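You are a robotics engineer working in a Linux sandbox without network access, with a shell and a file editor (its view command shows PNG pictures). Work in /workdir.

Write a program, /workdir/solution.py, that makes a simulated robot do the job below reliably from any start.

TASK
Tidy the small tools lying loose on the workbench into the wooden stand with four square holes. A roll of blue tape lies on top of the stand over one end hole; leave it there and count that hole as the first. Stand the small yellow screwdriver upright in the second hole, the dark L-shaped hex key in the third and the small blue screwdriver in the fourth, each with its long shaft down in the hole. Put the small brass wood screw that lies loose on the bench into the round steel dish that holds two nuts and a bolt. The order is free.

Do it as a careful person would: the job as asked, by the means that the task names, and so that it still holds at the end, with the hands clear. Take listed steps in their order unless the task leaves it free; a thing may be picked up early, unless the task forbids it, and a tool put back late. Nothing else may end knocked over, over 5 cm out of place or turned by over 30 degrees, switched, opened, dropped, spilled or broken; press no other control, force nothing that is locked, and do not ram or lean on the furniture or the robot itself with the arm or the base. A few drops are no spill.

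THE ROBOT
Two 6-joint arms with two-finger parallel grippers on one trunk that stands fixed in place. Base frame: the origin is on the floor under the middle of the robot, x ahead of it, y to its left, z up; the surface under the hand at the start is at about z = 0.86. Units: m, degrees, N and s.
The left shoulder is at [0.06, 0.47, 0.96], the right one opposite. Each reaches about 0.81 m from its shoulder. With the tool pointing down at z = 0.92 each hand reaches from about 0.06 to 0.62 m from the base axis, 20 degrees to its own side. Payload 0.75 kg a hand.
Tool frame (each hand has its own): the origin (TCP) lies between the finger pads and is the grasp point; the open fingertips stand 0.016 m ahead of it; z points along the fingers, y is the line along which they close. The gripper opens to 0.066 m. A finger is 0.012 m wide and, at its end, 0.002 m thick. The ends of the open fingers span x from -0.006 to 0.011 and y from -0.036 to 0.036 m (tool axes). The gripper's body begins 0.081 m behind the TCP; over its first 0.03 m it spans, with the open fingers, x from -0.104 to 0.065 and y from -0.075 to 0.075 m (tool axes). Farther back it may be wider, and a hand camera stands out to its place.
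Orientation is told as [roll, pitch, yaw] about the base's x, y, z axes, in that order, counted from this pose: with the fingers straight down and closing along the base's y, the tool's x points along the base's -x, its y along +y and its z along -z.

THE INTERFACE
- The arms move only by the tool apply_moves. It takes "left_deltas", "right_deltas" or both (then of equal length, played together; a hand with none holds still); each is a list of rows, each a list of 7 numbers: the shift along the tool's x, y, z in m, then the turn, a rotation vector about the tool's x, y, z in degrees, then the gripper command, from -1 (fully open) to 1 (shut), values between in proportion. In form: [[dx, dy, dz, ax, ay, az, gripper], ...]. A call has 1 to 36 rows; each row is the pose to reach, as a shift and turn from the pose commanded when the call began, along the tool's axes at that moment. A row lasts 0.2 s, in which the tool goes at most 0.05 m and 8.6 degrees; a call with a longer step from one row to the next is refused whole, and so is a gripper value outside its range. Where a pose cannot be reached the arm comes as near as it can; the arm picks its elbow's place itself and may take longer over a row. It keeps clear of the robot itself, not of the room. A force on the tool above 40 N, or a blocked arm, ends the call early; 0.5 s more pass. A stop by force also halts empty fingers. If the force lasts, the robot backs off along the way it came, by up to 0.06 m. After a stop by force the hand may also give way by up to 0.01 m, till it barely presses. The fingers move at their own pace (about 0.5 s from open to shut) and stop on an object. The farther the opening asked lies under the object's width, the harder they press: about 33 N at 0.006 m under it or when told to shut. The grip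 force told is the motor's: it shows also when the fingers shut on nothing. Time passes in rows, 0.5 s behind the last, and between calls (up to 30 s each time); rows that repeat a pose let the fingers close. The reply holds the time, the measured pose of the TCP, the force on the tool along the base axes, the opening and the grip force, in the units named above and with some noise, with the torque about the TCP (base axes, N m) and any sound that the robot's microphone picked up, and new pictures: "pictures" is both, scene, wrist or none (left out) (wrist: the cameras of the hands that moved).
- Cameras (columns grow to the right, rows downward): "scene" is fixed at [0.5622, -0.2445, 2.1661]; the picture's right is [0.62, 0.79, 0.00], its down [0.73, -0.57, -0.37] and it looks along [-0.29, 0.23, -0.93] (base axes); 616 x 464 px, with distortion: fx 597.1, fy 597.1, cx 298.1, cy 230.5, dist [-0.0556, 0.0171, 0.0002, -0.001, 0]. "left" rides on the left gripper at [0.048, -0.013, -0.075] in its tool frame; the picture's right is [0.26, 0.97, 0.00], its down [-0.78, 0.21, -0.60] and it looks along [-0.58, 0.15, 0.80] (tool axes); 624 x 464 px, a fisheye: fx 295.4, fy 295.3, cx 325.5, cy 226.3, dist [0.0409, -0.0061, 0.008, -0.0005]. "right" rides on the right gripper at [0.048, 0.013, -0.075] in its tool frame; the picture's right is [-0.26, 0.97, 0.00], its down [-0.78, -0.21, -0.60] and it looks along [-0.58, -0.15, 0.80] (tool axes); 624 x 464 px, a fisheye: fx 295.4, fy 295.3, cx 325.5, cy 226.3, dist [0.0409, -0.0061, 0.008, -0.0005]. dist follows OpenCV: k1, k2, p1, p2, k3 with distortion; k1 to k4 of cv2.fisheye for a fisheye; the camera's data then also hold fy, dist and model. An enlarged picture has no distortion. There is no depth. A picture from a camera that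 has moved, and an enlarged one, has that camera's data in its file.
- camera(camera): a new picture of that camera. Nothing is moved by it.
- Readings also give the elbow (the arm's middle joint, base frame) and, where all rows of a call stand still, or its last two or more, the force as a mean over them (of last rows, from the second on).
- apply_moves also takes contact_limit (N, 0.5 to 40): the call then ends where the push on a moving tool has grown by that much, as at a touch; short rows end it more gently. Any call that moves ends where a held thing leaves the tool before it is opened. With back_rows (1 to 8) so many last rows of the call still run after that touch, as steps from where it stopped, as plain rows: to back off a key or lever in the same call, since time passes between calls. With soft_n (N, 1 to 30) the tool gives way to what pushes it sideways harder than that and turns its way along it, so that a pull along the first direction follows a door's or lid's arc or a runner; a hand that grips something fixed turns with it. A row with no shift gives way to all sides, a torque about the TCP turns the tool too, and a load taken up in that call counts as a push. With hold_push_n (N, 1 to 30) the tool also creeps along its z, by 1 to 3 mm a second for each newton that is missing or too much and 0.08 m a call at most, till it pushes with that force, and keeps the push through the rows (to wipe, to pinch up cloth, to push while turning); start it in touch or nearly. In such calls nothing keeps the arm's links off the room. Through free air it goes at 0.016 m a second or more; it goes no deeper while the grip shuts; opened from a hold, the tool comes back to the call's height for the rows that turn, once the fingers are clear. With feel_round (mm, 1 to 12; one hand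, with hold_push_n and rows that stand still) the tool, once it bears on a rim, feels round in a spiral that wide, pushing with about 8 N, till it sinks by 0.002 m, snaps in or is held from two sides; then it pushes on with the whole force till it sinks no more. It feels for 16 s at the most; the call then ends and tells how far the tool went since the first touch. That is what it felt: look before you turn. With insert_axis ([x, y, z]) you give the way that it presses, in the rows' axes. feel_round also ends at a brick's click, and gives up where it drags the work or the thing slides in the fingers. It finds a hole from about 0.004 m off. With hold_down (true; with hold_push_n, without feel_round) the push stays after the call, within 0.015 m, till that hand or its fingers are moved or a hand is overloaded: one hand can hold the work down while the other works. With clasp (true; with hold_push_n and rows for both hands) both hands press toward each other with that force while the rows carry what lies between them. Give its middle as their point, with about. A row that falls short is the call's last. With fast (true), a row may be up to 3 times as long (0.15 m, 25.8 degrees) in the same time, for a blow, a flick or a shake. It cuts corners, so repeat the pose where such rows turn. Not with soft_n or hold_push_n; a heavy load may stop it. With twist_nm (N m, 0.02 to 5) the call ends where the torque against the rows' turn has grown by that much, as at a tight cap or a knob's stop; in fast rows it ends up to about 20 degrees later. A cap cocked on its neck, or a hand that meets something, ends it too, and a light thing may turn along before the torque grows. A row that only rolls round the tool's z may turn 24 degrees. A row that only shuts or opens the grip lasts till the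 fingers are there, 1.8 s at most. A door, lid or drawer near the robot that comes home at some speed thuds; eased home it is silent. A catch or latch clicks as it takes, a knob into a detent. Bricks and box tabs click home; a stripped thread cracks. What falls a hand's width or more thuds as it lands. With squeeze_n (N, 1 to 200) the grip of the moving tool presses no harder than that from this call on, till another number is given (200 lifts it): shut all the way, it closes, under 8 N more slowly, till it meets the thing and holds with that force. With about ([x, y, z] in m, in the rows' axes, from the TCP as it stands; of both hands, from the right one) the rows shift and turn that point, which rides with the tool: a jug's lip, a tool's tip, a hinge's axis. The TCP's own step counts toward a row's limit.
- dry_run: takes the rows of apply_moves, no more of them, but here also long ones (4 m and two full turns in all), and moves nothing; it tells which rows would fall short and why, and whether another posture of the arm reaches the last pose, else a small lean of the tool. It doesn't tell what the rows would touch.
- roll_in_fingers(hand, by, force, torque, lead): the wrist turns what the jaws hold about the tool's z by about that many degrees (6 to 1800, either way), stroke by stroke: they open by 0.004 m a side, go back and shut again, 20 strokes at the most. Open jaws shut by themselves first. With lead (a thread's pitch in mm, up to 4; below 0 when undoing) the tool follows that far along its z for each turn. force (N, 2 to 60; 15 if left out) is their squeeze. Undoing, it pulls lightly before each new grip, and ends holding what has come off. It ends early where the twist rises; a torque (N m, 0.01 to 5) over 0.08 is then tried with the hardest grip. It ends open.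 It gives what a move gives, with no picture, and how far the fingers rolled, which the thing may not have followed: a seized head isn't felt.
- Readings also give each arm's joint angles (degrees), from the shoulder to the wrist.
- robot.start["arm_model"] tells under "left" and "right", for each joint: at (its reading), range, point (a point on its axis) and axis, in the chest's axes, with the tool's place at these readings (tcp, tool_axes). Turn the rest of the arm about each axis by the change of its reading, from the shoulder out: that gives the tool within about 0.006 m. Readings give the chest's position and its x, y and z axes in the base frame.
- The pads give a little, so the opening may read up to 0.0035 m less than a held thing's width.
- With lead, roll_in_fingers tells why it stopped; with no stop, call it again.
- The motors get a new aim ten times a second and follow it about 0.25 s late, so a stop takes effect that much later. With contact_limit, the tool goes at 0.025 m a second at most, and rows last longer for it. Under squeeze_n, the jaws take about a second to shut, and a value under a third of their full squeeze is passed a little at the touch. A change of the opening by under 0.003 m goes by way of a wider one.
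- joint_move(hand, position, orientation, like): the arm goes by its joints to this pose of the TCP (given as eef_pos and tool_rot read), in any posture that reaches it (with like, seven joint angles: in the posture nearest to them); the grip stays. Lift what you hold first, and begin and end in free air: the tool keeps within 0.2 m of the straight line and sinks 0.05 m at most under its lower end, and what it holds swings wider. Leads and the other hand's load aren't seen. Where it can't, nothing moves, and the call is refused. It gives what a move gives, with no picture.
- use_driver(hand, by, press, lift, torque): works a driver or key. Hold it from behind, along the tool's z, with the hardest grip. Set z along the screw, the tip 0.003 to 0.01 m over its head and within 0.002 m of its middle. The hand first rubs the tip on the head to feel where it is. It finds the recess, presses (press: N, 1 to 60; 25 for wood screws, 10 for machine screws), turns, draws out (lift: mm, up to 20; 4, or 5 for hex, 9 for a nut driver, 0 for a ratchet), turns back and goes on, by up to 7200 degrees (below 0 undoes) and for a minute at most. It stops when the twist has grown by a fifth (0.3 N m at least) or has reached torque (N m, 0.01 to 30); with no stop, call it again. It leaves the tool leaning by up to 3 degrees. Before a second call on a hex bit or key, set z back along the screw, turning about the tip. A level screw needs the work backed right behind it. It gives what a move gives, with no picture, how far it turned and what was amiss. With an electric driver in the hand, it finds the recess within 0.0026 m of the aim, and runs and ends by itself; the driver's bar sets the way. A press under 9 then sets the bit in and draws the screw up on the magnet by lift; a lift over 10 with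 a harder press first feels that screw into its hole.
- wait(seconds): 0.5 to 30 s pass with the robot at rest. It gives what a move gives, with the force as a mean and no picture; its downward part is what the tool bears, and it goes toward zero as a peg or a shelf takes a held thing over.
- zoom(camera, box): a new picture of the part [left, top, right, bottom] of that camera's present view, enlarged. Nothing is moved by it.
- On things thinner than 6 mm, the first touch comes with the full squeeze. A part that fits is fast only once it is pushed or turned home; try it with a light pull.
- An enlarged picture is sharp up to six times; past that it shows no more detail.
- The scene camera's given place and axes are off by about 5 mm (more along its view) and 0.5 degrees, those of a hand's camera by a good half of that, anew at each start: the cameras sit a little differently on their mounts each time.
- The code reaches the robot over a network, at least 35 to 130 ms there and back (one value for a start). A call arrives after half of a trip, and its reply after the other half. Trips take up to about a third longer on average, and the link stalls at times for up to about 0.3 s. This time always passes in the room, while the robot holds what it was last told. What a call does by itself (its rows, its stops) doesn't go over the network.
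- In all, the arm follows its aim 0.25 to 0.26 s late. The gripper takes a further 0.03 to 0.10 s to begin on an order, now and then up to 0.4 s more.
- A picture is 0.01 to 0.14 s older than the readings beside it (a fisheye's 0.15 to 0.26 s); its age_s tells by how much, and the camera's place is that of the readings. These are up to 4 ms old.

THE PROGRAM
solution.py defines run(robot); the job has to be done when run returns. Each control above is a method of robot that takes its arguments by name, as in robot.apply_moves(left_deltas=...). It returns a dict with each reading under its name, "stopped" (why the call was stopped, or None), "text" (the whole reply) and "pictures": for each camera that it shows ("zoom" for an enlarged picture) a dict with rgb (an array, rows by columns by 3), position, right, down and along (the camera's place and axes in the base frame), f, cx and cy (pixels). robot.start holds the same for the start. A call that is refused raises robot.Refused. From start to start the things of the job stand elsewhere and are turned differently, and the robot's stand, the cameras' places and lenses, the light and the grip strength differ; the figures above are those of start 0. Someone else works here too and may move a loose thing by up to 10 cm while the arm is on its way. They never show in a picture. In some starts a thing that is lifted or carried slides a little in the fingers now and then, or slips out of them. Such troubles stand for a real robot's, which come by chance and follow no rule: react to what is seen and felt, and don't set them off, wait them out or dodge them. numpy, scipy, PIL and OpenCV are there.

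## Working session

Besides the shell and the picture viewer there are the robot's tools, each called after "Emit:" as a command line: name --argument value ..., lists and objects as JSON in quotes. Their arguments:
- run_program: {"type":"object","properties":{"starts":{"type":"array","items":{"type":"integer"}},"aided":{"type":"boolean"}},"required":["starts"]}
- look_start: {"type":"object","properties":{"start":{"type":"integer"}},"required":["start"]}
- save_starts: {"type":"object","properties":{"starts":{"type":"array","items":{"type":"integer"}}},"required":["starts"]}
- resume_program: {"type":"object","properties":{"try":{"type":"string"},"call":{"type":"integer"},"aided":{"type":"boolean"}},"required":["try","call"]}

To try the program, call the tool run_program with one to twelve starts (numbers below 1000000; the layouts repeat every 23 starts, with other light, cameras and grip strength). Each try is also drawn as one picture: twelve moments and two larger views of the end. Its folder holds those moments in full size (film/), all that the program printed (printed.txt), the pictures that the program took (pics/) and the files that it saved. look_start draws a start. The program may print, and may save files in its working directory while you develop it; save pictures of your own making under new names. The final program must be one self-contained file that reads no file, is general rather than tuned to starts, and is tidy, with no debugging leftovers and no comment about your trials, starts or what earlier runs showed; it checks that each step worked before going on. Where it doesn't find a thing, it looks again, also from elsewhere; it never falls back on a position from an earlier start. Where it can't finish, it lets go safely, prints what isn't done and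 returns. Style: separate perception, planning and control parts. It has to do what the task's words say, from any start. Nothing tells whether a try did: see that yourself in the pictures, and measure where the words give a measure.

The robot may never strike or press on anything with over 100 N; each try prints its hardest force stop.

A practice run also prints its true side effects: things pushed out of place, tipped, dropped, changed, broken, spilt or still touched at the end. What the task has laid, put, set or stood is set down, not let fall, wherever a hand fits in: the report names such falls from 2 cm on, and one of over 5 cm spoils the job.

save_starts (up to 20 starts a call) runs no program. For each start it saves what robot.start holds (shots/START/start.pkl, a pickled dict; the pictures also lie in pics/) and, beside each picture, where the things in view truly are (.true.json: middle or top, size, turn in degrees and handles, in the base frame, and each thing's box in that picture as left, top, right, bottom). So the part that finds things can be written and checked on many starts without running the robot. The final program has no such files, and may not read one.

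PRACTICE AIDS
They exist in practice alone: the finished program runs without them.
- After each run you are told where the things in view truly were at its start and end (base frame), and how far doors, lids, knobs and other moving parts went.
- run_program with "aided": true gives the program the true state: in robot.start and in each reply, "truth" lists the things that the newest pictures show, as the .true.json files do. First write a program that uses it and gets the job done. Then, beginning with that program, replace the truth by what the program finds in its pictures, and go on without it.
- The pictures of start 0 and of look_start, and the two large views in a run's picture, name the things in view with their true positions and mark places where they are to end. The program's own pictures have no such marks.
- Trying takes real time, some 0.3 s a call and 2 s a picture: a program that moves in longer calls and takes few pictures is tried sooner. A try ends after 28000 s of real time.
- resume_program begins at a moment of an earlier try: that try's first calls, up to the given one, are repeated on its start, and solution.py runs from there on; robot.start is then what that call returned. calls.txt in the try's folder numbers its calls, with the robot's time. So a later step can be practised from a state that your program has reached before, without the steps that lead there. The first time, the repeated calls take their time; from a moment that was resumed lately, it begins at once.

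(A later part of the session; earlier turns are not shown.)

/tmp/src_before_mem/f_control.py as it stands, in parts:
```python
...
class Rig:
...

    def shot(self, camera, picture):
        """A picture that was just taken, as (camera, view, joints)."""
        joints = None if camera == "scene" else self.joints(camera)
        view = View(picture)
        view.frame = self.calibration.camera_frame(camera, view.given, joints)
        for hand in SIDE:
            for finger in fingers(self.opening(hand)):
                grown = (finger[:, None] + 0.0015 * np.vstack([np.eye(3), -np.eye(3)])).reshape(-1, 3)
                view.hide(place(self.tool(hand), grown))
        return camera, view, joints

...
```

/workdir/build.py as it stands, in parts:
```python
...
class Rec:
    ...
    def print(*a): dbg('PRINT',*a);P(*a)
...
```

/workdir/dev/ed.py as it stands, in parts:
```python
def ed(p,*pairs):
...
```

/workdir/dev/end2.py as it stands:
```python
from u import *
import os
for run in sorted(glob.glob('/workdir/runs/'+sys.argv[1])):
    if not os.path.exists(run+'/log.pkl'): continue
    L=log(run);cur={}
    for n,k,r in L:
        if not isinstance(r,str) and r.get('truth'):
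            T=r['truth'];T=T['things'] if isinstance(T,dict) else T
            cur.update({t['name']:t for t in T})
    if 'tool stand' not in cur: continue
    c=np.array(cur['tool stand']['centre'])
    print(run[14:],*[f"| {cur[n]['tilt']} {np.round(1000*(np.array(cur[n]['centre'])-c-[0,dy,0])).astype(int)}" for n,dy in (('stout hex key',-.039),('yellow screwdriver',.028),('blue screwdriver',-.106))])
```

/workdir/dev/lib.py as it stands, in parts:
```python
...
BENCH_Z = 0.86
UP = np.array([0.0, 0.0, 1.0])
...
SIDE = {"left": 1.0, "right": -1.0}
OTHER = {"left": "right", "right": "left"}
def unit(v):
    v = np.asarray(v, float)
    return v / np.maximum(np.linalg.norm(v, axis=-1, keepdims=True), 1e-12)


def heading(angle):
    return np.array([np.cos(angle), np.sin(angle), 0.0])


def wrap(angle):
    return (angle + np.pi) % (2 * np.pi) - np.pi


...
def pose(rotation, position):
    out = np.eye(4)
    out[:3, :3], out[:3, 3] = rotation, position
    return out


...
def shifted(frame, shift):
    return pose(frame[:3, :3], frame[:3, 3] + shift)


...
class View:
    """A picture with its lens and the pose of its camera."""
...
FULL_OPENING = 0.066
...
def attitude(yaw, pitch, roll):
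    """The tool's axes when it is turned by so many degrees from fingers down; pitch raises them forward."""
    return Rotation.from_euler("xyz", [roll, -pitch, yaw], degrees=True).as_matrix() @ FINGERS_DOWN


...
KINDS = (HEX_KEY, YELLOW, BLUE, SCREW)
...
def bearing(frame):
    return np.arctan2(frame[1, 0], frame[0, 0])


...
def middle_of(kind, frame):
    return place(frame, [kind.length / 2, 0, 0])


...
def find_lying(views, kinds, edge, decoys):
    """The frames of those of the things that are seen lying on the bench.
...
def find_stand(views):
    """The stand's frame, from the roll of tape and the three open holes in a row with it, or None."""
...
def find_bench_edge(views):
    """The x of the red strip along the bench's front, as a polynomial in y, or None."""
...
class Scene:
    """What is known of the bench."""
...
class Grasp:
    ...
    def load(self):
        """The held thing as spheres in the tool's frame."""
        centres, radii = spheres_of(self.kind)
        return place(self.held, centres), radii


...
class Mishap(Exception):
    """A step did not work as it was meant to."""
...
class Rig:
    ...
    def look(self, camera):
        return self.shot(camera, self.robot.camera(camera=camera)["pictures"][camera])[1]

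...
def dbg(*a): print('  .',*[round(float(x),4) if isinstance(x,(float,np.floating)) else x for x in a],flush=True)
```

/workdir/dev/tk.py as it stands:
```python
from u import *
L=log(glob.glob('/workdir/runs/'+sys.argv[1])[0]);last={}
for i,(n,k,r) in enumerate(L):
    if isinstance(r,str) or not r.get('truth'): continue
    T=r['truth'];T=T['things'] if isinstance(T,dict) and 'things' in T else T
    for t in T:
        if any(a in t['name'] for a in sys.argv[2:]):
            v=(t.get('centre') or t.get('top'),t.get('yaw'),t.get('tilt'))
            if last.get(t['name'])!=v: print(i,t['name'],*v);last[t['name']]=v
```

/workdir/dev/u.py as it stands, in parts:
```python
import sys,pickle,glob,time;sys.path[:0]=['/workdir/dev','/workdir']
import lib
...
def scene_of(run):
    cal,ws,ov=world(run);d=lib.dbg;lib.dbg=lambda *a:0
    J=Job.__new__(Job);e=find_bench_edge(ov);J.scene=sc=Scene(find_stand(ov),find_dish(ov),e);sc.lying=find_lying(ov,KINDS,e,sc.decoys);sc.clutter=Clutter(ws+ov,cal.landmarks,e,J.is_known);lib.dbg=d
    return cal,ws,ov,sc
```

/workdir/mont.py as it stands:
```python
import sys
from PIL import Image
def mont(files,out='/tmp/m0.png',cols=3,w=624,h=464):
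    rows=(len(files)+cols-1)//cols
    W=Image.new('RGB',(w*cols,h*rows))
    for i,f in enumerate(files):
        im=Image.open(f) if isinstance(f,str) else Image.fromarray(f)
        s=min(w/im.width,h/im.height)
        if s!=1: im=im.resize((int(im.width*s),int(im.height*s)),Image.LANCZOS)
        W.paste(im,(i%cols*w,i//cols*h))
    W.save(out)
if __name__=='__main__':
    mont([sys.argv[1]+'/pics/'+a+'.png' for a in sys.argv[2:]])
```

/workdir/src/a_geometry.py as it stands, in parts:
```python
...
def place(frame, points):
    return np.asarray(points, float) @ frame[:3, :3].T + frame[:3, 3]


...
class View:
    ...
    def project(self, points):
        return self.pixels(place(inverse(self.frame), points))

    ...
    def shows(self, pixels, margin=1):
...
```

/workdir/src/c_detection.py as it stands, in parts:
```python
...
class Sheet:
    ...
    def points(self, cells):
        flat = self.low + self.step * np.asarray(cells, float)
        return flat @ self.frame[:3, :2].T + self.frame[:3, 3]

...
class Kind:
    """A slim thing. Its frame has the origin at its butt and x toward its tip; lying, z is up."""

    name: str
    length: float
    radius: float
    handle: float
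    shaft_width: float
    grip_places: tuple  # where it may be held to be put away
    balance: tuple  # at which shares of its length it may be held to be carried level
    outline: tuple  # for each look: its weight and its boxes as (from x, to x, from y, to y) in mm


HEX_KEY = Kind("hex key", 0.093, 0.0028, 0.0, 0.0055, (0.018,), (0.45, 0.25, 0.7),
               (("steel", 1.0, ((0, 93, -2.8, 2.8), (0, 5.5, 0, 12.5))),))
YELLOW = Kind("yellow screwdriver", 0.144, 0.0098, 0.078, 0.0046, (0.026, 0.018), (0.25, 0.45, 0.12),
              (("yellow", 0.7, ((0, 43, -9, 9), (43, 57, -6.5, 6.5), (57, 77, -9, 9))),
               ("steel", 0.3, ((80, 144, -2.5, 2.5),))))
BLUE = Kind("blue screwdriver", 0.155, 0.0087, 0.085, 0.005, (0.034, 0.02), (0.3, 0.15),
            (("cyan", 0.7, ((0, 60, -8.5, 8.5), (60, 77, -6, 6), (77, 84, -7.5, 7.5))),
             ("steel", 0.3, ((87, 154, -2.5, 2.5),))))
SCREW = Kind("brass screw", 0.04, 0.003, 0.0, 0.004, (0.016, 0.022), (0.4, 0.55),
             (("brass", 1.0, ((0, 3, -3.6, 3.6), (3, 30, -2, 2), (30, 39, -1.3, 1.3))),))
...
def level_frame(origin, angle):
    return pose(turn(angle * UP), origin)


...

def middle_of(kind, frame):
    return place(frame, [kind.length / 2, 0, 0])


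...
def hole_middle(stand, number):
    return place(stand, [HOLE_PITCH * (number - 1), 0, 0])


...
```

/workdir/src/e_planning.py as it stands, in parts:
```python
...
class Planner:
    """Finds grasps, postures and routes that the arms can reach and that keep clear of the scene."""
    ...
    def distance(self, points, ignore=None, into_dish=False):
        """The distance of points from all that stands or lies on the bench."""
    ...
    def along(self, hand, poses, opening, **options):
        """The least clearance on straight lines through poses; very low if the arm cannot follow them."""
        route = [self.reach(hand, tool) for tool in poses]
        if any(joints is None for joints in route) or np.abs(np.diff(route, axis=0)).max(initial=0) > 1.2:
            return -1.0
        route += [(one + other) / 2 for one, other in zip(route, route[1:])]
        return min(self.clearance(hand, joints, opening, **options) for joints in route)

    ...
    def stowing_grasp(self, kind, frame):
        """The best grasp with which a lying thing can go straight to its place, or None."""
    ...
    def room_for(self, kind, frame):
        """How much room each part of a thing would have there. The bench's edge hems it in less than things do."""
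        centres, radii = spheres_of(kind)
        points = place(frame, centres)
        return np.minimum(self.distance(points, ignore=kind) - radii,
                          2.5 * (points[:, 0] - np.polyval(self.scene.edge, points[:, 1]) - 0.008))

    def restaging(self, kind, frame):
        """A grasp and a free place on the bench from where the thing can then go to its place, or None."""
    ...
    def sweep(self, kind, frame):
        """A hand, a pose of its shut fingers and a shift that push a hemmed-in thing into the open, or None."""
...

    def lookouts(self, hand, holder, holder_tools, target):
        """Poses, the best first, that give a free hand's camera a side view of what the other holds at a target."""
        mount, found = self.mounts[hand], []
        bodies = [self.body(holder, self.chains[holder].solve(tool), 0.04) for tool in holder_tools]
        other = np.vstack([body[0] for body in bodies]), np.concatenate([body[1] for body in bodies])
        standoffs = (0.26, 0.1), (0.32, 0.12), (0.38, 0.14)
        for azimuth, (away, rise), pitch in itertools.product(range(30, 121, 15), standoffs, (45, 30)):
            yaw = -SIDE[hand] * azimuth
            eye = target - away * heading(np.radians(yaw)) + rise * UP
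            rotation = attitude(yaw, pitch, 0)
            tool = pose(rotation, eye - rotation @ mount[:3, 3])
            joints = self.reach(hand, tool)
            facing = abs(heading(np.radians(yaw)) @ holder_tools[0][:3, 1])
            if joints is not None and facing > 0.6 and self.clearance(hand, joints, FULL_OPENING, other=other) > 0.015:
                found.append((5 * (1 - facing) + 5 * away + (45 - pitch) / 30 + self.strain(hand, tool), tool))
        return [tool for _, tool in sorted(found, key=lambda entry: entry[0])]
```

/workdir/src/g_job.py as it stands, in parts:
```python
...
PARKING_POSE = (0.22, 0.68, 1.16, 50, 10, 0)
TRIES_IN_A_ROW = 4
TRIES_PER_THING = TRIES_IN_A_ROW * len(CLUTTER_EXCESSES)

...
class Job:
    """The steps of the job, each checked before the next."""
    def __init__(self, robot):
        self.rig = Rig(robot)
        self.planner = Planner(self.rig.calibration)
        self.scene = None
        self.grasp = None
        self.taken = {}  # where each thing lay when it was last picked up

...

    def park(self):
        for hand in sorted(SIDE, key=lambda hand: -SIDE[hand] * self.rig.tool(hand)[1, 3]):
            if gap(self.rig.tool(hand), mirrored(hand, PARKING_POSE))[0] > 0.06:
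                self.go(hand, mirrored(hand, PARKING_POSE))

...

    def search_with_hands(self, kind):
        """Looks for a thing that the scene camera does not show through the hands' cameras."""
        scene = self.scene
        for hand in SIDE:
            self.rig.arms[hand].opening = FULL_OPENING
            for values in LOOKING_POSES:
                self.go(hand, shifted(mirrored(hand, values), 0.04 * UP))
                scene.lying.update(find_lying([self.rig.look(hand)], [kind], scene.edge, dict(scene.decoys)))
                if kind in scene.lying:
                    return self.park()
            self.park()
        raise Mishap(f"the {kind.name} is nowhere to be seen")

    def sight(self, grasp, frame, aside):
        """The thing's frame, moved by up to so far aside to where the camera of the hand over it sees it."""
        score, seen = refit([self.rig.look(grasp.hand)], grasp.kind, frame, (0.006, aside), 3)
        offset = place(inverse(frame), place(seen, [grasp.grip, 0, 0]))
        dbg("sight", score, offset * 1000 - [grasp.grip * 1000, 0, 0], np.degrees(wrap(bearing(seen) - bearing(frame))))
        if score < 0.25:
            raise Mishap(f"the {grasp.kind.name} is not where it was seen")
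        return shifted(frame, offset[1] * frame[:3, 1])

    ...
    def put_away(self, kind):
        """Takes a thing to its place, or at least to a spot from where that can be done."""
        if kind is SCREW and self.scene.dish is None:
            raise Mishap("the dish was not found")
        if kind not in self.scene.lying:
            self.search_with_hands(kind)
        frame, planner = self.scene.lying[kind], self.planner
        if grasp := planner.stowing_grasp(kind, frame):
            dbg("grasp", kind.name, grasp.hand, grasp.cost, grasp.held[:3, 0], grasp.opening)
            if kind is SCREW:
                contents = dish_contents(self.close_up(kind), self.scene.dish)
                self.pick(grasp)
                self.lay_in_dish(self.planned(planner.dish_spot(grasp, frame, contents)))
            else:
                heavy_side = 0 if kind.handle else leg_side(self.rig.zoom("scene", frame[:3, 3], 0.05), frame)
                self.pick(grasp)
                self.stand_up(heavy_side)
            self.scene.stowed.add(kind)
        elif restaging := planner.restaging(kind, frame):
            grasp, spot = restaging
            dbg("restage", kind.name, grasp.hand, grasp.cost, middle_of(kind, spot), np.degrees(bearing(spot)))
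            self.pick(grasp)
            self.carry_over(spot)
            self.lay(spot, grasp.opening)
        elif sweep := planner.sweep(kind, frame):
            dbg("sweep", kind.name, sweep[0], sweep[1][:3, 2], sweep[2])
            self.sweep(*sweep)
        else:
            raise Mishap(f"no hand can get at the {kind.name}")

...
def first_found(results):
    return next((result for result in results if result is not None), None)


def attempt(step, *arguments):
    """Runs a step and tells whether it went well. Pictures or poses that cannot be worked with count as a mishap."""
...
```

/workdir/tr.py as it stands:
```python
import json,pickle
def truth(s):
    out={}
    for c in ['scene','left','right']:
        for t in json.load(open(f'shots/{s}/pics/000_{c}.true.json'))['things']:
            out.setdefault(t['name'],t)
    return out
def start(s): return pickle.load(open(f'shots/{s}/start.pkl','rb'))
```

View /tmp/m0.png

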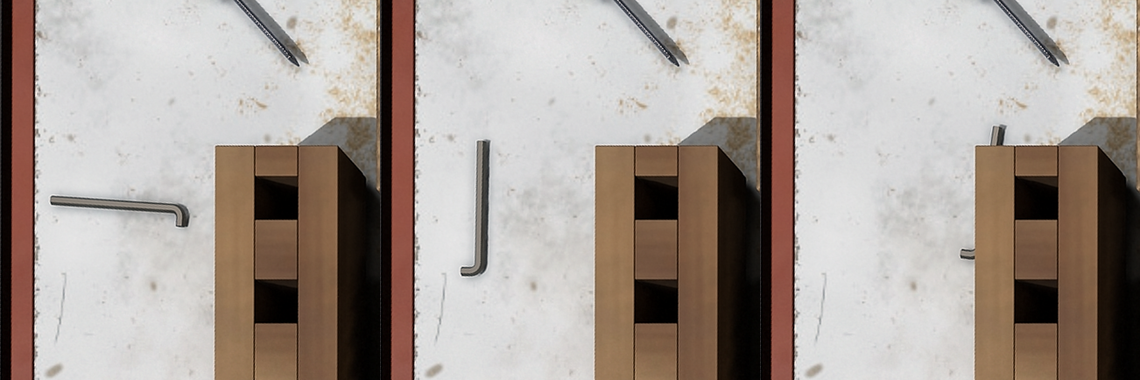

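```bash
cd /workdir && sed -n '/^def refit(/,/^def find_stand/p' src/c_detection.py | head -110
```

```text
def refit(views, kind, frame, slack=(0.012, 0.012), swing=12):
    """The score and frame of a lying thing within slack along and across, and swing degrees, of a frame."""
    sheet = Sheet.level(views, middle_of(kind, frame), kind.length / 2 + max(slack) + 0.03, 0.0005)
    looks, score = looks_of(sheet, kind.outline), 0.0
    for angles, reach in ((np.arange(-swing, swing + 1, 3), slack), (np.arange(-2, 2.1, 0.5), 0.0015)):
        score, frame = fit_outline(sheet, looks, kind.outline, kind.length, middle_of(kind, frame),
                                   bearing(frame) + np.radians(angles), reach)
    return score, frame


def is_bare(colours, darkest):
    """Where colours are those of the bench top, lit or in a shade that is not darker than given."""
    return (colours.min(-1) > 0.8 * colours.max(-1) - 0.01) & (colours.max(-1) > darkest)


def apartness(sheet, values, bare, kind, frame):
    """A weight for a match, which is less where it has no bare bench beside it or runs on beyond its ends."""
    along = np.linspace(-0.005, kind.length + 0.005, 30)
    sides = [[(x, side * (kind.radius + away), 0) for x in along for away in (0.005, 0.008, 0.011)] for side in (-1, 1)]
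    ends = [(x, 0, 0) for away in np.linspace(0.005, 0.018, 8) for x in (-away, kind.length + away)]
    return (openness(sample(bare, sheet.cells(place(frame, sides))).mean(1))
            * (1 - 0.6 * sample(values, sheet.cells(place(frame, ends))).mean()))


def find_lying(views, kinds, edge, decoys):
    """The frames of those of the things that are seen lying on the bench.

    The first search for a thing notes under decoys what else looks like it; later searches pass that over.
    """
    sheet, found = whole_bench(views, BENCH_Z + 0.004, 0.0008), {}
    x, y = [first + sheet.step * np.arange(count) for first, count in zip(sheet.points([0, 0]), sheet.seen.T.shape)]
    inland = np.float32(x) - np.float32(np.polyval(edge, y))[:, None]
    bare = np.float32(np.where(inland < 0.02, inland > -0.01, is_bare(sheet.rgb, 0.18)))
    free = ramp(cv2.blur(bare, (75, 75)), 0.1, 0.25) * (inland > -0.02)
    for kind in sorted(kinds, key=lambda kind: -kind.length):
        looks = {look: values * free for look, values in looks_of(sheet, kind.outline).items()}
        main, span, fits = looks[kind.outline[0][0]], kind.handle or kind.length, []
        for middle, angle in streaks(main, bare, sheet, span, 2 * kind.radius, 8):
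            for way in (angle, angle + np.pi):
                score, frame = fit_outline(sheet, looks, kind.outline, kind.length,
                                           middle + heading(way) * (kind.length - span) / 2,
                                           way + np.radians(np.arange(-6, 7, 1.5)), (0.02, 0.006))
                score *= apartness(sheet, main, bare, kind, frame)
                if not any(np.linalg.norm(middle - spot) < 0.02 and score < usual + 0.1
                           for usual, spot in decoys.get(kind, ())):
                    fits.append((score, frame, middle))
        score, frame, middle = max(fits, key=lambda fit: fit[0], default=(0, None, None))
        dbg("search", kind.name, np.sort([f[0] for f in fits])[::-1][:6].round(2))
        if score > (0.33 if kind in decoys else 0.4):
            decoys.setdefault(kind, [(fit[0], fit[2]) for fit in fits if np.linalg.norm(fit[2] - middle) > span / 2])
            _, found[kind] = refit(views, kind, shifted(frame, (BENCH_Z + kind.radius - frame[2, 3]) * UP))
            dbg("found", _, middle_of(kind, found[kind]), np.degrees(bearing(found[kind])))
            for reach, width in ((kind.length, 0.009), (kind.handle, 2 * kind.radius + 0.008)):
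                ends = np.round(sheet.cells(place(frame, [[0, 0, 0], [reach, 0, 0]]))).astype(int)
                cv2.line(free, tuple(ends[0]), tuple(ends[1]), 0, int(width / sheet.step))
    return found


def leg_side(views, frame):
    """To which side of its frame, 1 or -1, the short leg of the lying hex key points."""
    sheet = Sheet(views, frame, (-0.02, -0.025), (0.025, 0.025), 0.0005)
    spots = [[(x, side * y, 0) for x in (0.001, 0.003, 0.005) for y in (0.007, 0.009, 0.011)] for side in (1, -1)]
    return np.sign(np.subtract(*sample(evidence(sheet, "steel"), sheet.cells(place(frame, spots))).mean(1)))


def edge_strengths(sheet):
    """The slopes of the log brightness along a sheet's columns and rows."""
    logs = cv2.GaussianBlur(np.log(sheet.rgb.mean(-1) + 0.1), (0, 0), 0.0006 / sheet.step)
    inner = cv2.erode(np.uint8(sheet.seen), disc(0.005, sheet.step))
    return [inner * np.gradient(logs, axis=axis) * 0.001 / sheet.step for axis in (1, 0)]


def sample(values, cells):
    return ndimage.map_coordinates(values, np.moveaxis(cells[..., ::-1], -1, 0), order=1)


def hole_middle(stand, number):
    return place(stand, [HOLE_PITCH * (number - 1), 0, 0])


def refit_stand(views, stand, slack=0.004):
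    """Moves the stand's frame (origin in the first hole's mouth, x along the row) onto the holes' rims."""
    middle = np.array([2 * HOLE_PITCH, 0])
    sheet = Sheet(views, stand, middle - (0.1, 0.055), middle + (0.1, 0.055), 0.0004)
    slope_x, slope_y = [slope / np.hypot(slope, 0.3) for slope in edge_strengths(sheet)]
    run = np.linspace(-0.011, 0.011, 12)
    shifts = np.array(list(itertools.product(np.arange(-slack, slack + 1e-6, 0.0004), repeat=2)))
    best_score, best = -1.0, stand
    for angle in np.radians(np.arange(-1.5, 1.6, 0.25)):
        spin, scores = turn(angle * UP)[:2, :2], 0.0
        for offset, side in itertools.product((-HOLE_PITCH, 0, HOLE_PITCH), (-1, 1)):
            edge = np.full_like(run, side * HOLE_HALF)
            for slope, rim in ((slope_x, (offset + edge, run)), (slope_y, (offset + run, edge))):
                spots = middle + np.column_stack(rim) @ spin.T + shifts[:, None]
                scores = scores + side * sample(slope, (spots - sheet.low) / sheet.step).mean(1) / 12
        if scores.max() > best_score:
            origin = middle + shifts[np.argmax(scores)] - spin @ middle
            best_score, best = scores.max(), stand @ level_frame([*origin, 0], angle)
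    return best_score, best


def whole_bench(views, height, step):
    return Sheet.level(views, [0.45, 0.03, height], (0.3, 0.65), step)


def find_stand(views):
```

```bash
cd /workdir && cat > dev/w6.py <<'E'
from u import *
import json
from PIL import Image
def vs(ns,run='021_start135'):
    out=[]
    for n in ns:
        p=f'/workdir/runs/{run}/pics/{n:03d}_zoom.';d=json.load(open(p+'json'));d['rgb']=np.array(Image.open(p+'png').convert('RGB'));out.append(View(d))
    return out
if __name__=='__main__':
    lib.dbg=print;dec={}
    ov=vs(range(40,50));e=find_bench_edge(ov);sc=Scene(find_stand(ov),None,e)
    for r in (range(40,50),range(97,107),range(118,128)):
        l=find_lying(vs(r),KINDS,e,sc.decoys);print('==',{k.name:middle_of(k,f) for k,f in l.items()})
E
python build.py lib; python dev/w6.py | grep -A1 "hex\|==" | cut -c1-200
```

```text
search hex key [0.93 0.83 0.54 0.5  0.49 0.49]
found 0.9158504605293274 [ 0.271 -0.08   0.863] -176.00000000000003
--
== {'blue screwdriver': array([ 0.343, -0.23 ,  0.869]), 'yellow screwdriver': array([0.233, 0.17 , 0.87 ]), 'hex key': array([ 0.271, -0.08 ,  0.863]), 'brass screw': array([0.335, 0.307, 0.863])}
search blue screwdriver [0.76 0.57]
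--
search hex key [0.83 0.75]
found 0.8372961282730103 [ 0.26  -0.078  0.863] -88.50000000000003
--
== {'blue screwdriver': array([ 0.343, -0.23 ,  0.869]), 'yellow screwdriver': array([0.233, 0.17 , 0.87 ]), 'hex key': array([ 0.26 , -0.078,  0.863]), 'brass screw': array([0.335, 0.307, 0.863])}
search blue screwdriver [0.76 0.57]
--
search hex key [0.35 0.33]
found 0.47571131587028503 [0.191 0.443 0.863] 92.5
--
== {'blue screwdriver': array([ 0.343, -0.23 ,  0.869]), 'yellow screwdriver': array([0.233, 0.17 , 0.87 ]), 'hex key': array([0.191, 0.443, 0.863]), 'brass screw': array([0.335, 0.307, 0.863])}
```

```bash
cd /workdir && python - <<'E'
import glob,re,numpy as np
S={}
for f in glob.glob('runs/0[12]*/dbg.txt'):
    for l in open(f):
        m=re.search(r'search (\w+) \w+ \[([\d. ]+)\]',l)
        if m: S.setdefault(m[1],[]).append(float(m[2].split()[0]))
for k,v in S.items(): print(k,len(v),np.percentile(v,[0,1,3,10,50,90]).round(2))
E
cat > dev/w7.py <<'E'
from u import *
res={}
for run in sys.argv[1:]:
    cal,ws,ov,sc=scene_of(run);print(run)
    R={k:([],[]) for k in KINDS}
    for v in ws[2:]:
        sco={};lib.dbg=lambda *a:sco.__setitem__(a[1],a[2]) if a[0]=='search' else 0
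        for k in KINDS:
            l=find_lying([v],[k],sc.edge,dict(sc.decoys))
            if k in l:
                d=np.linalg.norm(middle_of(k,l[k])-middle_of(k,sc.lying[k]));flip=abs(wrap(bearing(l[k])-bearing(sc.lying[k])))>1
                near=[q.name[0] for q in KINDS if q is not k and np.linalg.norm(middle_of(k,l[k])-middle_of(q,sc.lying[q]))<q.length/2]
                R[k][int(d>.012)].append(f"{sco[k.name][0]:.2f}"[1:]+('f' if flip and d<.012 else '')+(('~' if d<.05 else ''.join(near)) if d>.012 else ''))
    for k in KINDS: print('  ',k.name[:4],'T',*sorted(R[k][0])[::-1][:7],'| F',*sorted(R[k][1])[::-1][:6],flush=True)
E
(timeout 560 python dev/w7.py 012_start66 020_start122 020_start123 > /tmp/a.txt 2>&1 & timeout 560 python dev/w7.py 020_start120 020_start121 020_start170 > /tmp/b.txt 2>&1; wait); cat /tmp/a.txt /tmp/b.txt
```

```text
blue 198 [0.1  0.15 0.71 0.74 0.8  0.86]
yellow 143 [0.74 0.74 0.75 0.76 0.82 0.87]
hex 93 [0.67 0.68 0.73 0.77 0.84 0.9 ]
brass 248 [0.39 0.54 0.55 0.63 0.69 0.75]
012_start66
   hex  T .87 .78 .64f | F .71 .65 .58 .54 .51 .48b
   yell T .80 | F
   blue T .88 .78 .74 .72 .52 | F
   bras T .66 .65 .60 .56 | F .59y .42 .41y .39
020_start122
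   hex  T .94 .91 .90 .87 .82 .77 .49f | F .63y .59 .57b .56b .54b .53y
   yell T .84 .81 .81 .80 .77 .75 | F .60
   blue T .86 .85 .85 .84 .82 .81 .76 | F
   bras T .78 .71 .66 .65 .63 .60f .55 | F .41y .35y .35y
020_start120
   hex  T .89 .50 | F .76b .74 .71 .69 .63b .59b
   yell T .77 .64 | F
   blue T .90 .79 .75 .73 | F .34
   bras T .53 .48 .42 | F .44~ .43y .43b .36y .36
020_start121
   hex  T .84 .81 .78 | F .70 .66y .62b .59b .59 .58b
   yell T .87 .83 .77 .68 | F .59 .57 .45
   blue T .90 .85 .82 .79 .75 .73 | F
   bras T .78 .50 .50 .46 .38 | F .51y .37 .36y
```

```bash
cd /workdir && python - <<'E'
import glob,re,numpy as np
S={}
for f in glob.glob('runs/0[12]*/dbg.txt'):
    seen=set()
    for l in open(f):
        m=re.search(r'search (\w+) \w+ \[([\d. ]+)\]',l)
        if m and m[1] not in seen:
            seen.add(m[1]);v=m[2].split();S.setdefault(m[1],[]).append(float(v[2]) if len(v)>2 else 0)
for k,v in S.items(): print(k,len(v),np.sort(v)[::-1][:8])
import sys;sys.path.insert(0,'/workdir/dev')
from ed import ed
ed('c_detection.py',
'''    outline: tuple  # for each''','''    least_score: float  # that a match of its outline must have
    outline: tuple  # for each''',
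'(0.018,), (0.45, 0.25, 0.7),','(0.018,), (0.45, 0.25, 0.7), 0.6,',
'(0.026, 0.018), (0.25, 0.45, 0.12),','(0.026, 0.018), (0.25, 0.45, 0.12), 0.55,',
'(0.034, 0.02), (0.3, 0.15),','(0.034, 0.02), (0.3, 0.15), 0.5,',
'(0.016, 0.022), (0.4, 0.55),','(0.016, 0.022), (0.4, 0.55), 0.42,',
'def find_lying(views, kinds, edge, decoys):','def find_lying(views, kinds, edge, decoys, is_possible=lambda frame: True):',
'''                if not any(np.linalg.norm(middle - spot) < 0.02 and score < usual + 0.1
                           for usual, spot in decoys.get(kind, ())):
''','''                if is_possible(frame) and not any(np.linalg.norm(middle - spot) < 0.02 and score < usual + 0.1
                                                  for usual, spot in decoys.get(kind, ())):
''',
'if score > (0.33 if kind in decoys else 0.4):','if score > kind.least_score * (0.85 if kind in decoys else 1):')
ed('e_planning.py',
'''    def lookouts(self''','''    def is_hidden(self, spots, eye):
        """Whether something on the bench stands between each of the spots and a camera."""
        rays = spots[:, None] + np.linspace(0.01, 0.2, 20)[:, None] * unit(eye - spots)[:, None]
        return (self.distance(rays.reshape(-1, 3)) < 0).reshape(len(spots), -1).any(1)

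    def viewpoint(self, spot):
        """A hand and a pose from which its camera shows a spot on the bench ahead of the fingers, or None."""
        for slope, swing, hand in itertools.product(np.radians([25, 40, 52]), np.radians([0, -30, 30, -60, 60]), SIDE):
            x, y, _ = spot - self.chains[hand].points[1]
            yaw = np.arctan2(y, x) + swing
            eye = spot + 0.28 * (np.cos(slope) * UP - np.sin(slope) * heading(yaw))
            rotation = attitude(np.degrees(yaw), np.degrees(slope) - 52, 0)
            tool = pose(rotation, eye - rotation @ self.mounts[hand][:3, 3])
            if self.along(hand, [tool], FULL_OPENING) > 0.03 and not self.is_hidden(spot[None], eye)[0]:
                return hand, tool
        return None

    def search_round(self, eye, near):
        """Free spots of the bench with their viewpoints, first those near a point and those hidden from an eye."""
        spots = np.array([(np.polyval(self.scene.edge, y) + inland, y, BENCH_Z + 0.005)
                          for y in np.arange(-0.55, 0.6, 0.01) for inland in np.arange(0.04, 0.4, 0.01)])
        spots = spots[self.distance(spots) > 0.008]
        spots = spots[np.argsort(np.linalg.norm(spots - near, axis=1) - 0.15 * self.is_hidden(spots, eye))]
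        while len(spots):
            viewpoint = self.viewpoint(spots[0])
            if viewpoint:
                yield spots[0], *viewpoint
            spots = spots[np.linalg.norm(spots - spots[0], axis=1) > (0.07 if viewpoint else 0.03)]

    def lookouts(self''')
ed('g_job.py',
('    def search_with_hands','    def sight'),'''    def look_around(self, hand, kind, spot):
        """The thing's frame if a hand's camera shows it on the free bench near a spot, else None."""
        def is_possible(frame):
            return (np.linalg.norm(middle_of(kind, frame) - spot) < 0.11
                    and np.median(self.planner.room_for(kind, frame)) > -0.003)

        decoys = {kind: [(1.0, middle) for _, middle in self.scene.decoys[kind]]} if kind in self.scene.decoys else {}
        return find_lying([self.rig.look(hand)], [kind], self.scene.edge, decoys, is_possible).get(kind)

    def search_with_hands(self, kind):
        """Looks for a thing that the scene camera does not show through the hands' cameras; gives its frame."""
        near = middle_of(kind, self.seen[kind]) if kind in self.seen else hole_middle(self.scene.stand, 2.5) * [0.5, 1, 1]
        eye = np.array(self.rig.robot.start["pictures"]["scene"]["position"])
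        for spot, hand, tool in itertools.islice(self.planner.search_round(eye, near), LOOKS_PER_SEARCH):
            self.park([OTHER[hand]])
            self.rig.arms[hand].opening = FULL_OPENING
            dbg("look at", spot, hand, tool[:3, 2])
            if attempt(self.go, hand, tool) and (frame := self.look_around(hand, kind, spot)) is not None:
                self.park()
                return frame
        raise Mishap(f"the {kind.name} is nowhere to be seen")

''',
'''    def park(self):
        for hand in sorted(SIDE,''','''    def park(self, hands=tuple(SIDE)):
        for hand in sorted(hands,''',
'''        self.taken = {}  #''','''        self.seen = {}  # where each thing lay when a hand last set out for it
        self.taken = {}  #''',
'''            self.search_with_hands(kind)
        frame, planner = self.scene.lying[kind], self.planner
''','''            self.scene.lying[kind] = self.search_with_hands(kind)
        frame, planner = self.scene.lying[kind], self.planner
        self.seen[kind] = frame
''',
'TRIES_IN_A_ROW = 4\n','LOOKS_PER_SEARCH, TRIES_IN_A_ROW = 24, 4\n')
E
python build.py lib && cat > dev/w8.py <<'E'
from u import *
cal,ws,ov,sc=scene_of(sys.argv[1]);P=Planner(cal,sc);sc.lying.pop(HEX_KEY)
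import json;eye=np.array(json.load(open('/workdir/runs/021_start135/pics/040_zoom.json'))['position']);print(eye)
t=time.time()
for s,h,tool in itertools.islice(P.search_round(eye,np.array([.26,-.08,.863])),8): print(s[:2],h,tool[:3,3],tool[:3,2],round(time.time()-t,1))
a=np.radians(-82);fr=level_frame(np.array([.34,-.098,.863])+sc.stand[:3,3]*[1,1,0]-[.4,.125,0]-heading(a)*.0465,a)
for i in range(4):
    sc.lying[HEX_KEY]=fr
    if g:=P.stowing_grasp(HEX_KEY,fr): print('g');break
    elif r:=P.restaging(HEX_KEY,fr): print('r');break
    elif s:=P.sweep(HEX_KEY,fr): print('s',s[0],s[1][:3,2],s[2]);fr=shifted(fr,s[2]-.01*unit(s[2]))
    else: print('X');break
E
python dev/w8.py 012_start66; cat dev/fault1.py | head -30
```

```text
blue 47 [0.28 0.26 0.23 0.21 0.21 0.21 0.2  0.18]
yellow 47 [0.14 0.   0.   0.   0.   0.   0.   0.  ]
hex 47 [0.69 0.63 0.59 0.59 0.58 0.58 0.55 0.55]
brass 47 [0.49 0.48 0.48 0.47 0.46 0.45 0.45 0.44]
[0.715 0.199 2.227]
[ 0.339 -0.09 ] right [ 0.282 -0.188  1.037] [-0.267 -0.367 -0.891] 0.0
[ 0.35 -0.02] right [ 0.299 -0.121  1.037] [-0.244 -0.383 -0.891] 0.0
[ 0.389 -0.14 ] right [ 0.318 -0.228  1.037] [-0.32  -0.323 -0.891] 0.0
[ 0.259 -0.08 ] right [ 0.219 -0.186  1.037] [-0.204 -0.405 -0.891] 0.0
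[0.35 0.05] left [0.355 0.156 1.033] [-0.037  0.452 -0.891] 0.0
[ 0.448 -0.18 ] right [ 0.365 -0.257  1.037] [-0.363 -0.272 -0.891] 0.0
[0.351 0.12 ] left [0.294 0.209 1.033] [-0.291  0.349 -0.891] 0.0
[ 0.26 -0.01] right [ 0.226 -0.118  1.037] [-0.179 -0.417 -0.891] 0.0
s right [ 0.495  0.07  -0.866] [ 0.008 -0.053  0.   ]
r

# ---- test only: injected faults
_n={}
def _once(k,t=1):
    _n[k]=_n.get(k,0)+1;return _n[k]<=t
_fs=find_stand
def find_stand(v):
    return None if _n.get('know',0)<2 else _fs(v)
_gk=Job.get_to_know
def _g(s): _once('know');return _gk(s)
Job.get_to_know=_g
_pa=Job.put_away
def _p(s,kind):
    if kind in (BLUE,SCREW) and _once(('hide',kind.name)):
        dbg('FAULT hide',kind.name,middle_of(kind,s.scene.lying.pop(kind)))
    return _pa(s,kind)
Job.put_away=_p
_rl=Job.release
def _r(s,o):
    if s.grasp.kind is YELLOW and place(s.rig.tool(s.grasp.hand),[0,0,0])[2]>.94 and _once('back'): raise Mishap('FAULT in hole')
    return _rl(s,o)
Job.release=_r
_go=Job.go
def _o(s,hand,*t):
    if s.grasp is not None and s.grasp.kind is HEX_KEY and _once('route',3): raise Mishap('FAULT no route')
    return _go(s,hand,*t)
Job.go=_o
```

```bash
cd /workdir && python - <<'E'
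import sys;sys.path.insert(0,'/workdir/dev')
from ed import ed
ed('c_detection.py','(0.45, 0.25, 0.7), 0.6,','(0.45, 0.25, 0.7), 0.64,','(0.4, 0.55), 0.42,','(0.4, 0.55), 0.5,')
ed('g_job.py',
('    def look_around','    def sight'),'''    def look_around(self, hand, kind, spot):
        """The thing's frame if a hand's camera shows all of it on the free bench near a spot, else None."""
        def is_possible(frame):
            ends = ends_of(kind, frame)
            return (np.linalg.norm(ends.mean(0) - spot) < 0.11 and view.shows(view.project(ends)).all()
                    and not self.planner.is_hidden(ends, view.frame[:3, 3]).any()
                    and np.median(self.planner.room_for(kind, frame)) > -0.003)

        view = self.rig.look(hand)
        decoys = {each: [(1.0, middle) for _, middle in known] for each, known in self.scene.decoys.items()}
        return find_lying([view], [kind], self.scene.edge, decoys, is_possible).get(kind)

    def search_with_hands(self, kind, eye):
        """The frame of a thing, or None, from looks through the hands' cameras into what an eye cannot see."""
        ahead = [np.polyval(self.scene.edge, 0), 0, BENCH_Z]
        near, frame = middle_of(kind, self.seen[kind]) if kind in self.seen else ahead, None
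        for spot, hand, tool in itertools.islice(self.planner.search_round(eye, near), LOOKS_PER_SEARCH):
            self.park([OTHER[hand]])
            self.rig.arms[hand].opening = FULL_OPENING
            dbg("look at", spot, hand, tool[:3, 2])
            if attempt(self.go, hand, tool) and (frame := self.look_around(hand, kind, spot)) is not None:
                break
        self.park()
        return frame

    def locate(self, kind):
        """The frame of a lying thing. The hands' cameras are asked where the scene camera leaves a doubt."""
        frame, eye = self.scene.lying.get(kind), self.rig.scene_camera()
        if frame is not None:
            self.seen[kind] = frame
        if frame is None or kind is HEX_KEY and self.planner.is_hidden(ends_of(kind, frame), eye).any():
            frame = first_found([self.search_with_hands(kind, eye), frame])
        if frame is None:
            raise Mishap(f"the {kind.name} is nowhere to be seen")
        self.scene.lying[kind] = self.seen[kind] = frame
        return frame

''',
('''        if kind not in self.scene.lying:
            self.scene.lying[kind] = self.search''','        if grasp := planner.stowing'),'''        frame, planner = self.locate(kind), self.planner
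''')
ed('f_control.py','''    def shot(self''','''    def scene_camera(self):
        return np.array(self.robot.start["pictures"]["scene"]["position"], float)

    def shot(self''')
ed('c_detection.py','''def middle_of(''','''def ends_of(kind, frame):
    return place(frame, [[0, 0, 0], [kind.length, 0, 0]])


def middle_of(''')
E
python build.py final && python dev/lint.py; grep -n "def shows" -A8 src/a_geometry.py; cat > dev/fault2.py <<'E'

# ---- test only: each thing is once withheld from the scene camera's findings
_n=set()
_lo=Job.locate
def _l(s,kind):
    if kind not in _n and kind in s.scene.lying:
        _n.add(kind);f=s.scene.lying.pop(kind);dbg('FAULT hide',kind.name,middle_of(kind,f))
        g=_lo(s,kind);dbg('RESULT',kind.name,1000*(middle_of(kind,g)-middle_of(kind,f)),np.degrees(wrap(bearing(g)-bearing(f))));return g
    return _lo(s,kind)
Job.locate=_l
E
python build.py dev/fault2.py
```

```text
1959 lines
147:    def shows(self, pixels, margin=1):
148-        rows, columns = self.rgb.shape[:2]
149-        u, v = pixels[..., 0], pixels[..., 1]
150-        inside = (u >= margin) & (u <= columns - 1 - margin) & (v >= margin) & (v <= rows - 1 - margin)
151-        if self.model == "fisheye":
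152-            inside &= np.linalg.norm((pixels - self.middle) / self.focal, axis=-1) < 1.12
153-        inside[inside] = self.hidden[v[inside].astype(int), u[inside].astype(int)] == 0
154-        return inside
155-
```

Emit:
run_program --starts '[135,128]' --aided true

```text
start 135: the program ran to its end; ended at 1051 s after 477 calls; force stops 0; side effects: none; picture: runs/022_start135/film.png
truly, at the start (base frame, m): blue screwdriver middle [0.342, -0.241, 0.868], turned 47.0 degrees; stout hex key middle [0.269, -0.085, 0.863], turned 4.0 degrees; yellow screwdriver middle [0.233, 0.164, 0.87], turned 74.0 degrees; brass wood screw middle [0.335, 0.3, 0.863], turned -103.0 degrees; steel parts dish middle [0.291, 0.435, 0.881], turned 71.0 degrees; insulating tape middle [0.4, 0.125, 0.959], turned -90.0 degrees; tool stand middle [0.4, 0.03, 0.905], turned -90.0 degrees; nail middle [0.505, -0.13, 0.946], slid to 0.0 (shut 0.0, open 0.029); left screw middle [0.505, 0.095, 0.917], turned to -1080.0 degrees (shut -1080.0, open 0.0); nut middle [0.304, 0.418, 0.878], turned 76.0 degrees; oilstone middle [0.502, 0.33, 0.876], turned -90.0 degrees; right screw middle [0.505, 0.015, 0.909], turned to 0.0 degrees (shut -1080.0, open 0.0); nut middle [0.311, 0.445, 0.878], turned 81.0 degrees; bolt middle [0.27, 0.442, 0.883], turned 70.0 degrees; pine block middle [0.505, -0.185, 0.895], turned -90.0 degrees; beech block with a brass plate middle [0.505, 0.055, 0.883], turned -90.0 degrees
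truly, at the end (base frame, m): blue screwdriver middle [0.394, -0.076, 0.949], turned 4.0 degrees; yellow screwdriver middle [0.402, 0.057, 0.944], turned -117.0 degrees; brass wood screw middle [0.284, 0.403, 0.877], turned 80.0 degrees; steel parts dish middle [0.291, 0.435, 0.881], turned 71.0 degrees; vice jaw middle [0.203, -0.73, 0.93], slid to 0.0 (shut 0.0, open 0.08); big screwdriver middle [0.205, 0.692, 0.896], turned -172.0 degrees; oak chisel middle [0.238, 0.766, 0.901], turned 21.0 degrees; maroon screwdriver middle [0.226, 0.712, 0.889], turned -172.0 degrees; vice screw bar middle [0.128, -0.73, 0.906], turned to 0.0 degrees (shut 0.0, open 200.0); long chisel middle [0.248, 0.692, 0.887], turned 180.0 degrees; orange pliers middle [0.261, 0.794, 0.899], turned -155.0 degrees; orange pliers handle middle [0.244, 0.794, 0.898], turned to 0.0 degrees (shut 0.0, open 28.0); split chisel handle middle [0.165, 0.721, 0.884], turned 6.0 degrees; wide chisel middle [0.235, 0.746, 0.882], turned 178.0 degrees; rusty bolster middle [0.262, 0.826, 0.906], turned 179.0 degrees; clear screwdriver middle [0.318, 0.722, 0.893], turned 172.0 degrees
truly, parts that move: nail slides from 0 (shut) to 29 (open) mm: 0 at the start, 0 to 0 on the way, 0 at the end; left screw turns from -1080 (shut) to 0 (open) degrees: -1080 at the start, -1080 to -1080 on the way, -1080 at the end; right screw turns from -1080 (shut) to 0 (open) degrees: 0 at the start, 0 to 0 on the way, 0 at the end; left screw thread slides from -8 (shut) to 0 (open) mm: -7.5 at the start, -7.5 to -7.5 on the way, -7.5 at the end; vice jaw slides from 0 (shut) to 80 (open) mm: 0 at the start, 0 to 0 on the way, 0 at the end; vice screw bar turns from 0 (shut) to 200 (open) degrees: 0 at the start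, 0 to 0 on the way, 0 at the end; orange pliers handle turns from 0 (shut) to 28 (open) degrees: 0 at the start, 0 to 0 on the way, 0 at the end
Mishap: the hex key slipped out of the fingers.
Mishap: the brass screw is nowhere to be seen.
Everything is put away.

start 128: the program ran to its end; ended at 898 s after 462 calls; force stops 0; side effects: none; picture: runs/022_start128/film.png
truly, at the start (base frame, m): blue screwdriver middle [0.278, -0.233, 0.868], turned 84.0 degrees; stout hex key middle [0.316, 0.081, 0.863], turned 13.0 degrees; yellow screwdriver middle [0.298, 0.155, 0.87], turned -175.0 degrees; brass wood screw middle [0.471, 0.319, 0.863], turned 21.0 degrees; steel parts dish middle [0.354, 0.515, 0.881], turned 116.0 degrees; insulating tape middle [0.45, 0.175, 0.959], turned -90.0 degrees; bolt middle [0.334, 0.505, 0.883], turned 116.0 degrees; nut middle [0.375, 0.512, 0.878], turned 121.0 degrees; nut middle [0.361, 0.536, 0.878], turned 126.0 degrees; oilstone middle [0.552, 0.38, 0.876], turned -90.0 degrees; tool stand middle [0.45, 0.08, 0.905], turned -90.0 degrees; nail middle [0.555, -0.08, 0.946], slid to 0.0 (shut 0.0, open 0.029); left screw middle [0.555, 0.145, 0.917], turned to -1080.0 degrees (shut -1080.0, open 0.0); paring chisel middle [0.635, 0.36, 0.87], turned 84.0 degrees; pine block middle [0.555, -0.135, 0.895], turned -90.0 degrees; right screw middle [0.555, 0.065, 0.909], turned to 0.0 degrees (shut -1080.0, open 0.0)
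truly, at the end (base frame, m): blue screwdriver middle [0.444, -0.027, 0.949], turned 0.0 degrees; stout hex key middle [0.457, 0.055, 0.918], turned -1.0 degrees; yellow screwdriver middle [0.446, 0.111, 0.944], turned 2.0 degrees; brass wood screw middle [0.363, 0.491, 0.877], turned 120.0 degrees; steel parts dish middle [0.354, 0.515, 0.881], turned 116.0 degrees; vice jaw middle [0.253, -0.68, 0.93], slid to 0.0 (shut 0.0, open 0.08); vice screw bar middle [0.178, -0.68, 0.906], turned to 0.0 degrees (shut 0.0, open 200.0); big screwdriver middle [0.255, 0.742, 0.896], turned -172.0 degrees; long chisel middle [0.298, 0.742, 0.887], turned 180.0 degrees; maroon screwdriver middle [0.276, 0.762, 0.889], turned -172.0 degrees; split chisel handle middle [0.215, 0.771, 0.884], turned 6.0 degrees; oak chisel middle [0.288, 0.816, 0.901], turned 21.0 degrees; wide chisel middle [0.285, 0.796, 0.882], turned 178.0 degrees; ash tool handle middle [0.163, 0.832, 0.896], turned -78.0 degrees; orange pliers middle [0.311, 0.844, 0.899], turned -155.0 degrees; orange pliers handle middle [0.294, 0.844, 0.898], turned to 0.0 degrees (shut 0.0, open 28.0)
truly, parts that move: nail slides from 0 (shut) to 29 (open) mm: 0 at the start, 0 to 0 on the way, 0 at the end; left screw turns from -1080 (shut) to 0 (open) degrees: -1080 at the start, -1080 to -1080 on the way, -1080 at the end; right screw turns from -1080 (shut) to 0 (open) degrees: 0 at the start, 0 to 0 on the way, 0 at the end; left screw thread slides from -8 (shut) to 0 (open) mm: -7.5 at the start, -7.5 to -7.5 on the way, -7.5 at the end; vice jaw slides from 0 (shut) to 80 (open) mm: 0 at the start, 0 to 0 on the way, 0 at the end; vice screw bar turns from 0 (shut) to 200 (open) degrees: 0 at the start, 0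 to 0 on the way, 0 at the end; orange pliers handle turns from 0 (shut) to 28 (open) degrees: 0 at the start, 0 to 0 on the way, 0 at the end
Mishap: the hex key is not where it was seen.
Everything is put away.
```

```bash
cd /workdir && for s in 135 128; do echo == $s; awk '/look at/{n++;next} /FAULT|RESULT|PRINT|grasp|restage|sweep /{if(n)print "   looks",n; n=0; print}' runs/022_start$s/dbg.txt | cut -c1-95; done; python dev/end2.py '022*'; grep -A200 "FAULT hide brass" runs/022_start135/dbg.txt | grep "look at\|search" | head -48 | sed 's/^\[[0-9]*\] //; s/search brass screw//; s/look at//; s/0.865\] \(.\)[a-z]* .*/] \1/' | paste - - | cut -c1-45 | paste - - -; python dev/tk.py 022_start135 yellow | tail -5
```

```text
== 135
[43] FAULT hide hex key [ 0.272 -0.093  0.863]
   looks 4
[54] RESULT hex key [-1.74  -0.705  0.   ] 0.0
[54] restage hex key right 0.0 [ 0.259 -0.09   0.863] -90.0
[93] grasp hex key left 0.2178 [-0.839  0.     0.545] 0.024
[111] PRINT Mishap: the hex key slipped out of the fingers.
[125] grasp hex key left 0.3209 [-0.839  0.     0.545] 0.024
[175] FAULT hide yellow screwdriver [0.236 0.16  0.87 ]
   looks 4
[186] RESULT yellow screwdriver [-19.332 -61.703   0.   ] 178.5
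[186] grasp yellow screwdriver left 0.0 [-0.866  0.     0.5  ] 0.04
[245] FAULT hide blue screwdriver [ 0.342 -0.245  0.869]
   looks 13
[291] RESULT blue screwdriver [ 0.546 -1.039  0.   ] -0.5
[291] grasp blue screwdriver right 1.7535 [-0.914  0.     0.407] 0.04
[348] FAULT hide brass screw [0.34  0.297 0.863]
   looks 24
[423] PRINT Mishap: the brass screw is nowhere to be seen.
[436] grasp brass screw left 0.0052 [-1.  0.  0.] 0.024
[477] PRINT Everything is put away.
== 128
[43] FAULT hide hex key [0.321 0.076 0.863]
   looks 3
[51] RESULT hex key [-3.348  2.5    0.   ] -0.5
[51] restage hex key left 0.0 [0.309 0.03  0.863] -90.0
[57] PRINT Mishap: the hex key is not where it was seen.
[70] restage hex key left 0.4 [0.309 0.    0.863] -90.0
[118] grasp hex key left 0.3343 [-0.839  0.     0.545] 0.024
[174] FAULT hide yellow screwdriver [0.3   0.156 0.87 ]
   looks 6
[193] RESULT yellow screwdriver [0.375 1.11  0.   ] 1.0
[193] restage yellow screwdriver left 1.0 [0.309 0.15  0.87 ] -90.0
[240] grasp yellow screwdriver left 0.0807 [-0.866  0.     0.5  ] 0.04
[301] FAULT hide blue screwdriver [ 0.281 -0.232  0.869]
   looks 9
[326] RESULT blue screwdriver [-1.313 -1.157  0.   ] 0.0
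[326] grasp blue screwdriver right 0.2431 [-0.866  0.     0.5  ] 0.04
[384] FAULT hide brass screw [0.473 0.32  0.863]
   looks 11
[417] RESULT brass screw [-1.152  0.482  0.   ] 1.5
[417] grasp brass screw left 0.0026 [-1.  0.  0.] 0.024
[462] PRINT Everything is put away.
022_start128 | 82 [ 7 14 13] | 93 [-4  3 39] | 95 [-6 -1 44]
022_start135 | 90 [ 5 11 13] | 90 [ 2 -1 39] | 93 [-6  0 44]
 [0.34  0.02  ] l	 []	 [ 0.349 -0.05   ] r	 []	 [0.351 0.09  ] l	 []
 [ 0.329 -0.12   ] r	 []	 [0.24  0.    ] l	 []	 [0.351 0.16  ] l	 []
 [ 0.239 -0.07   ] r	 []	 [0.24  0.07  ] l	 []	 [ 0.399 -0.14   ] r	 []
 [ 0.239 -0.14   ] r	 []	 [0.241 0.14  ] l	 []	 [ 0.448 -0.19   ] r	 []
 [ 0.288 -0.19   ] r	 []	 [0.242 0.21  ] l	 []	 [ 0.458 -0.26   ] r	 []
 [ 0.238 -0.24   ] r	 []	 [0.312 0.22  ] l	 []	 [ 0.358 -0.2    ] r	 []
 [ 0.308 -0.26   ] r	 []	 [0.242 0.28  ] l	 [0.33 0.3 ]	 [0.421 0.18  ] l	 []
 [ 0.507 -0.31   ] r	 []	 [0.382 0.24  ] l	 []	 [0.312 0.29  ] l	 []
223 yellow screwdriver [0.399, 0.058, 1.014] 113.0 91
224 yellow screwdriver [0.393, 0.058, 1.013] 158.0 93
225 yellow screwdriver [0.403, 0.057, 0.944] -73.0 90
326 yellow screwdriver [0.403, 0.057, 0.944] -108.0 90
327 yellow screwdriver [0.402, 0.057, 0.944] -117.0 90
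```

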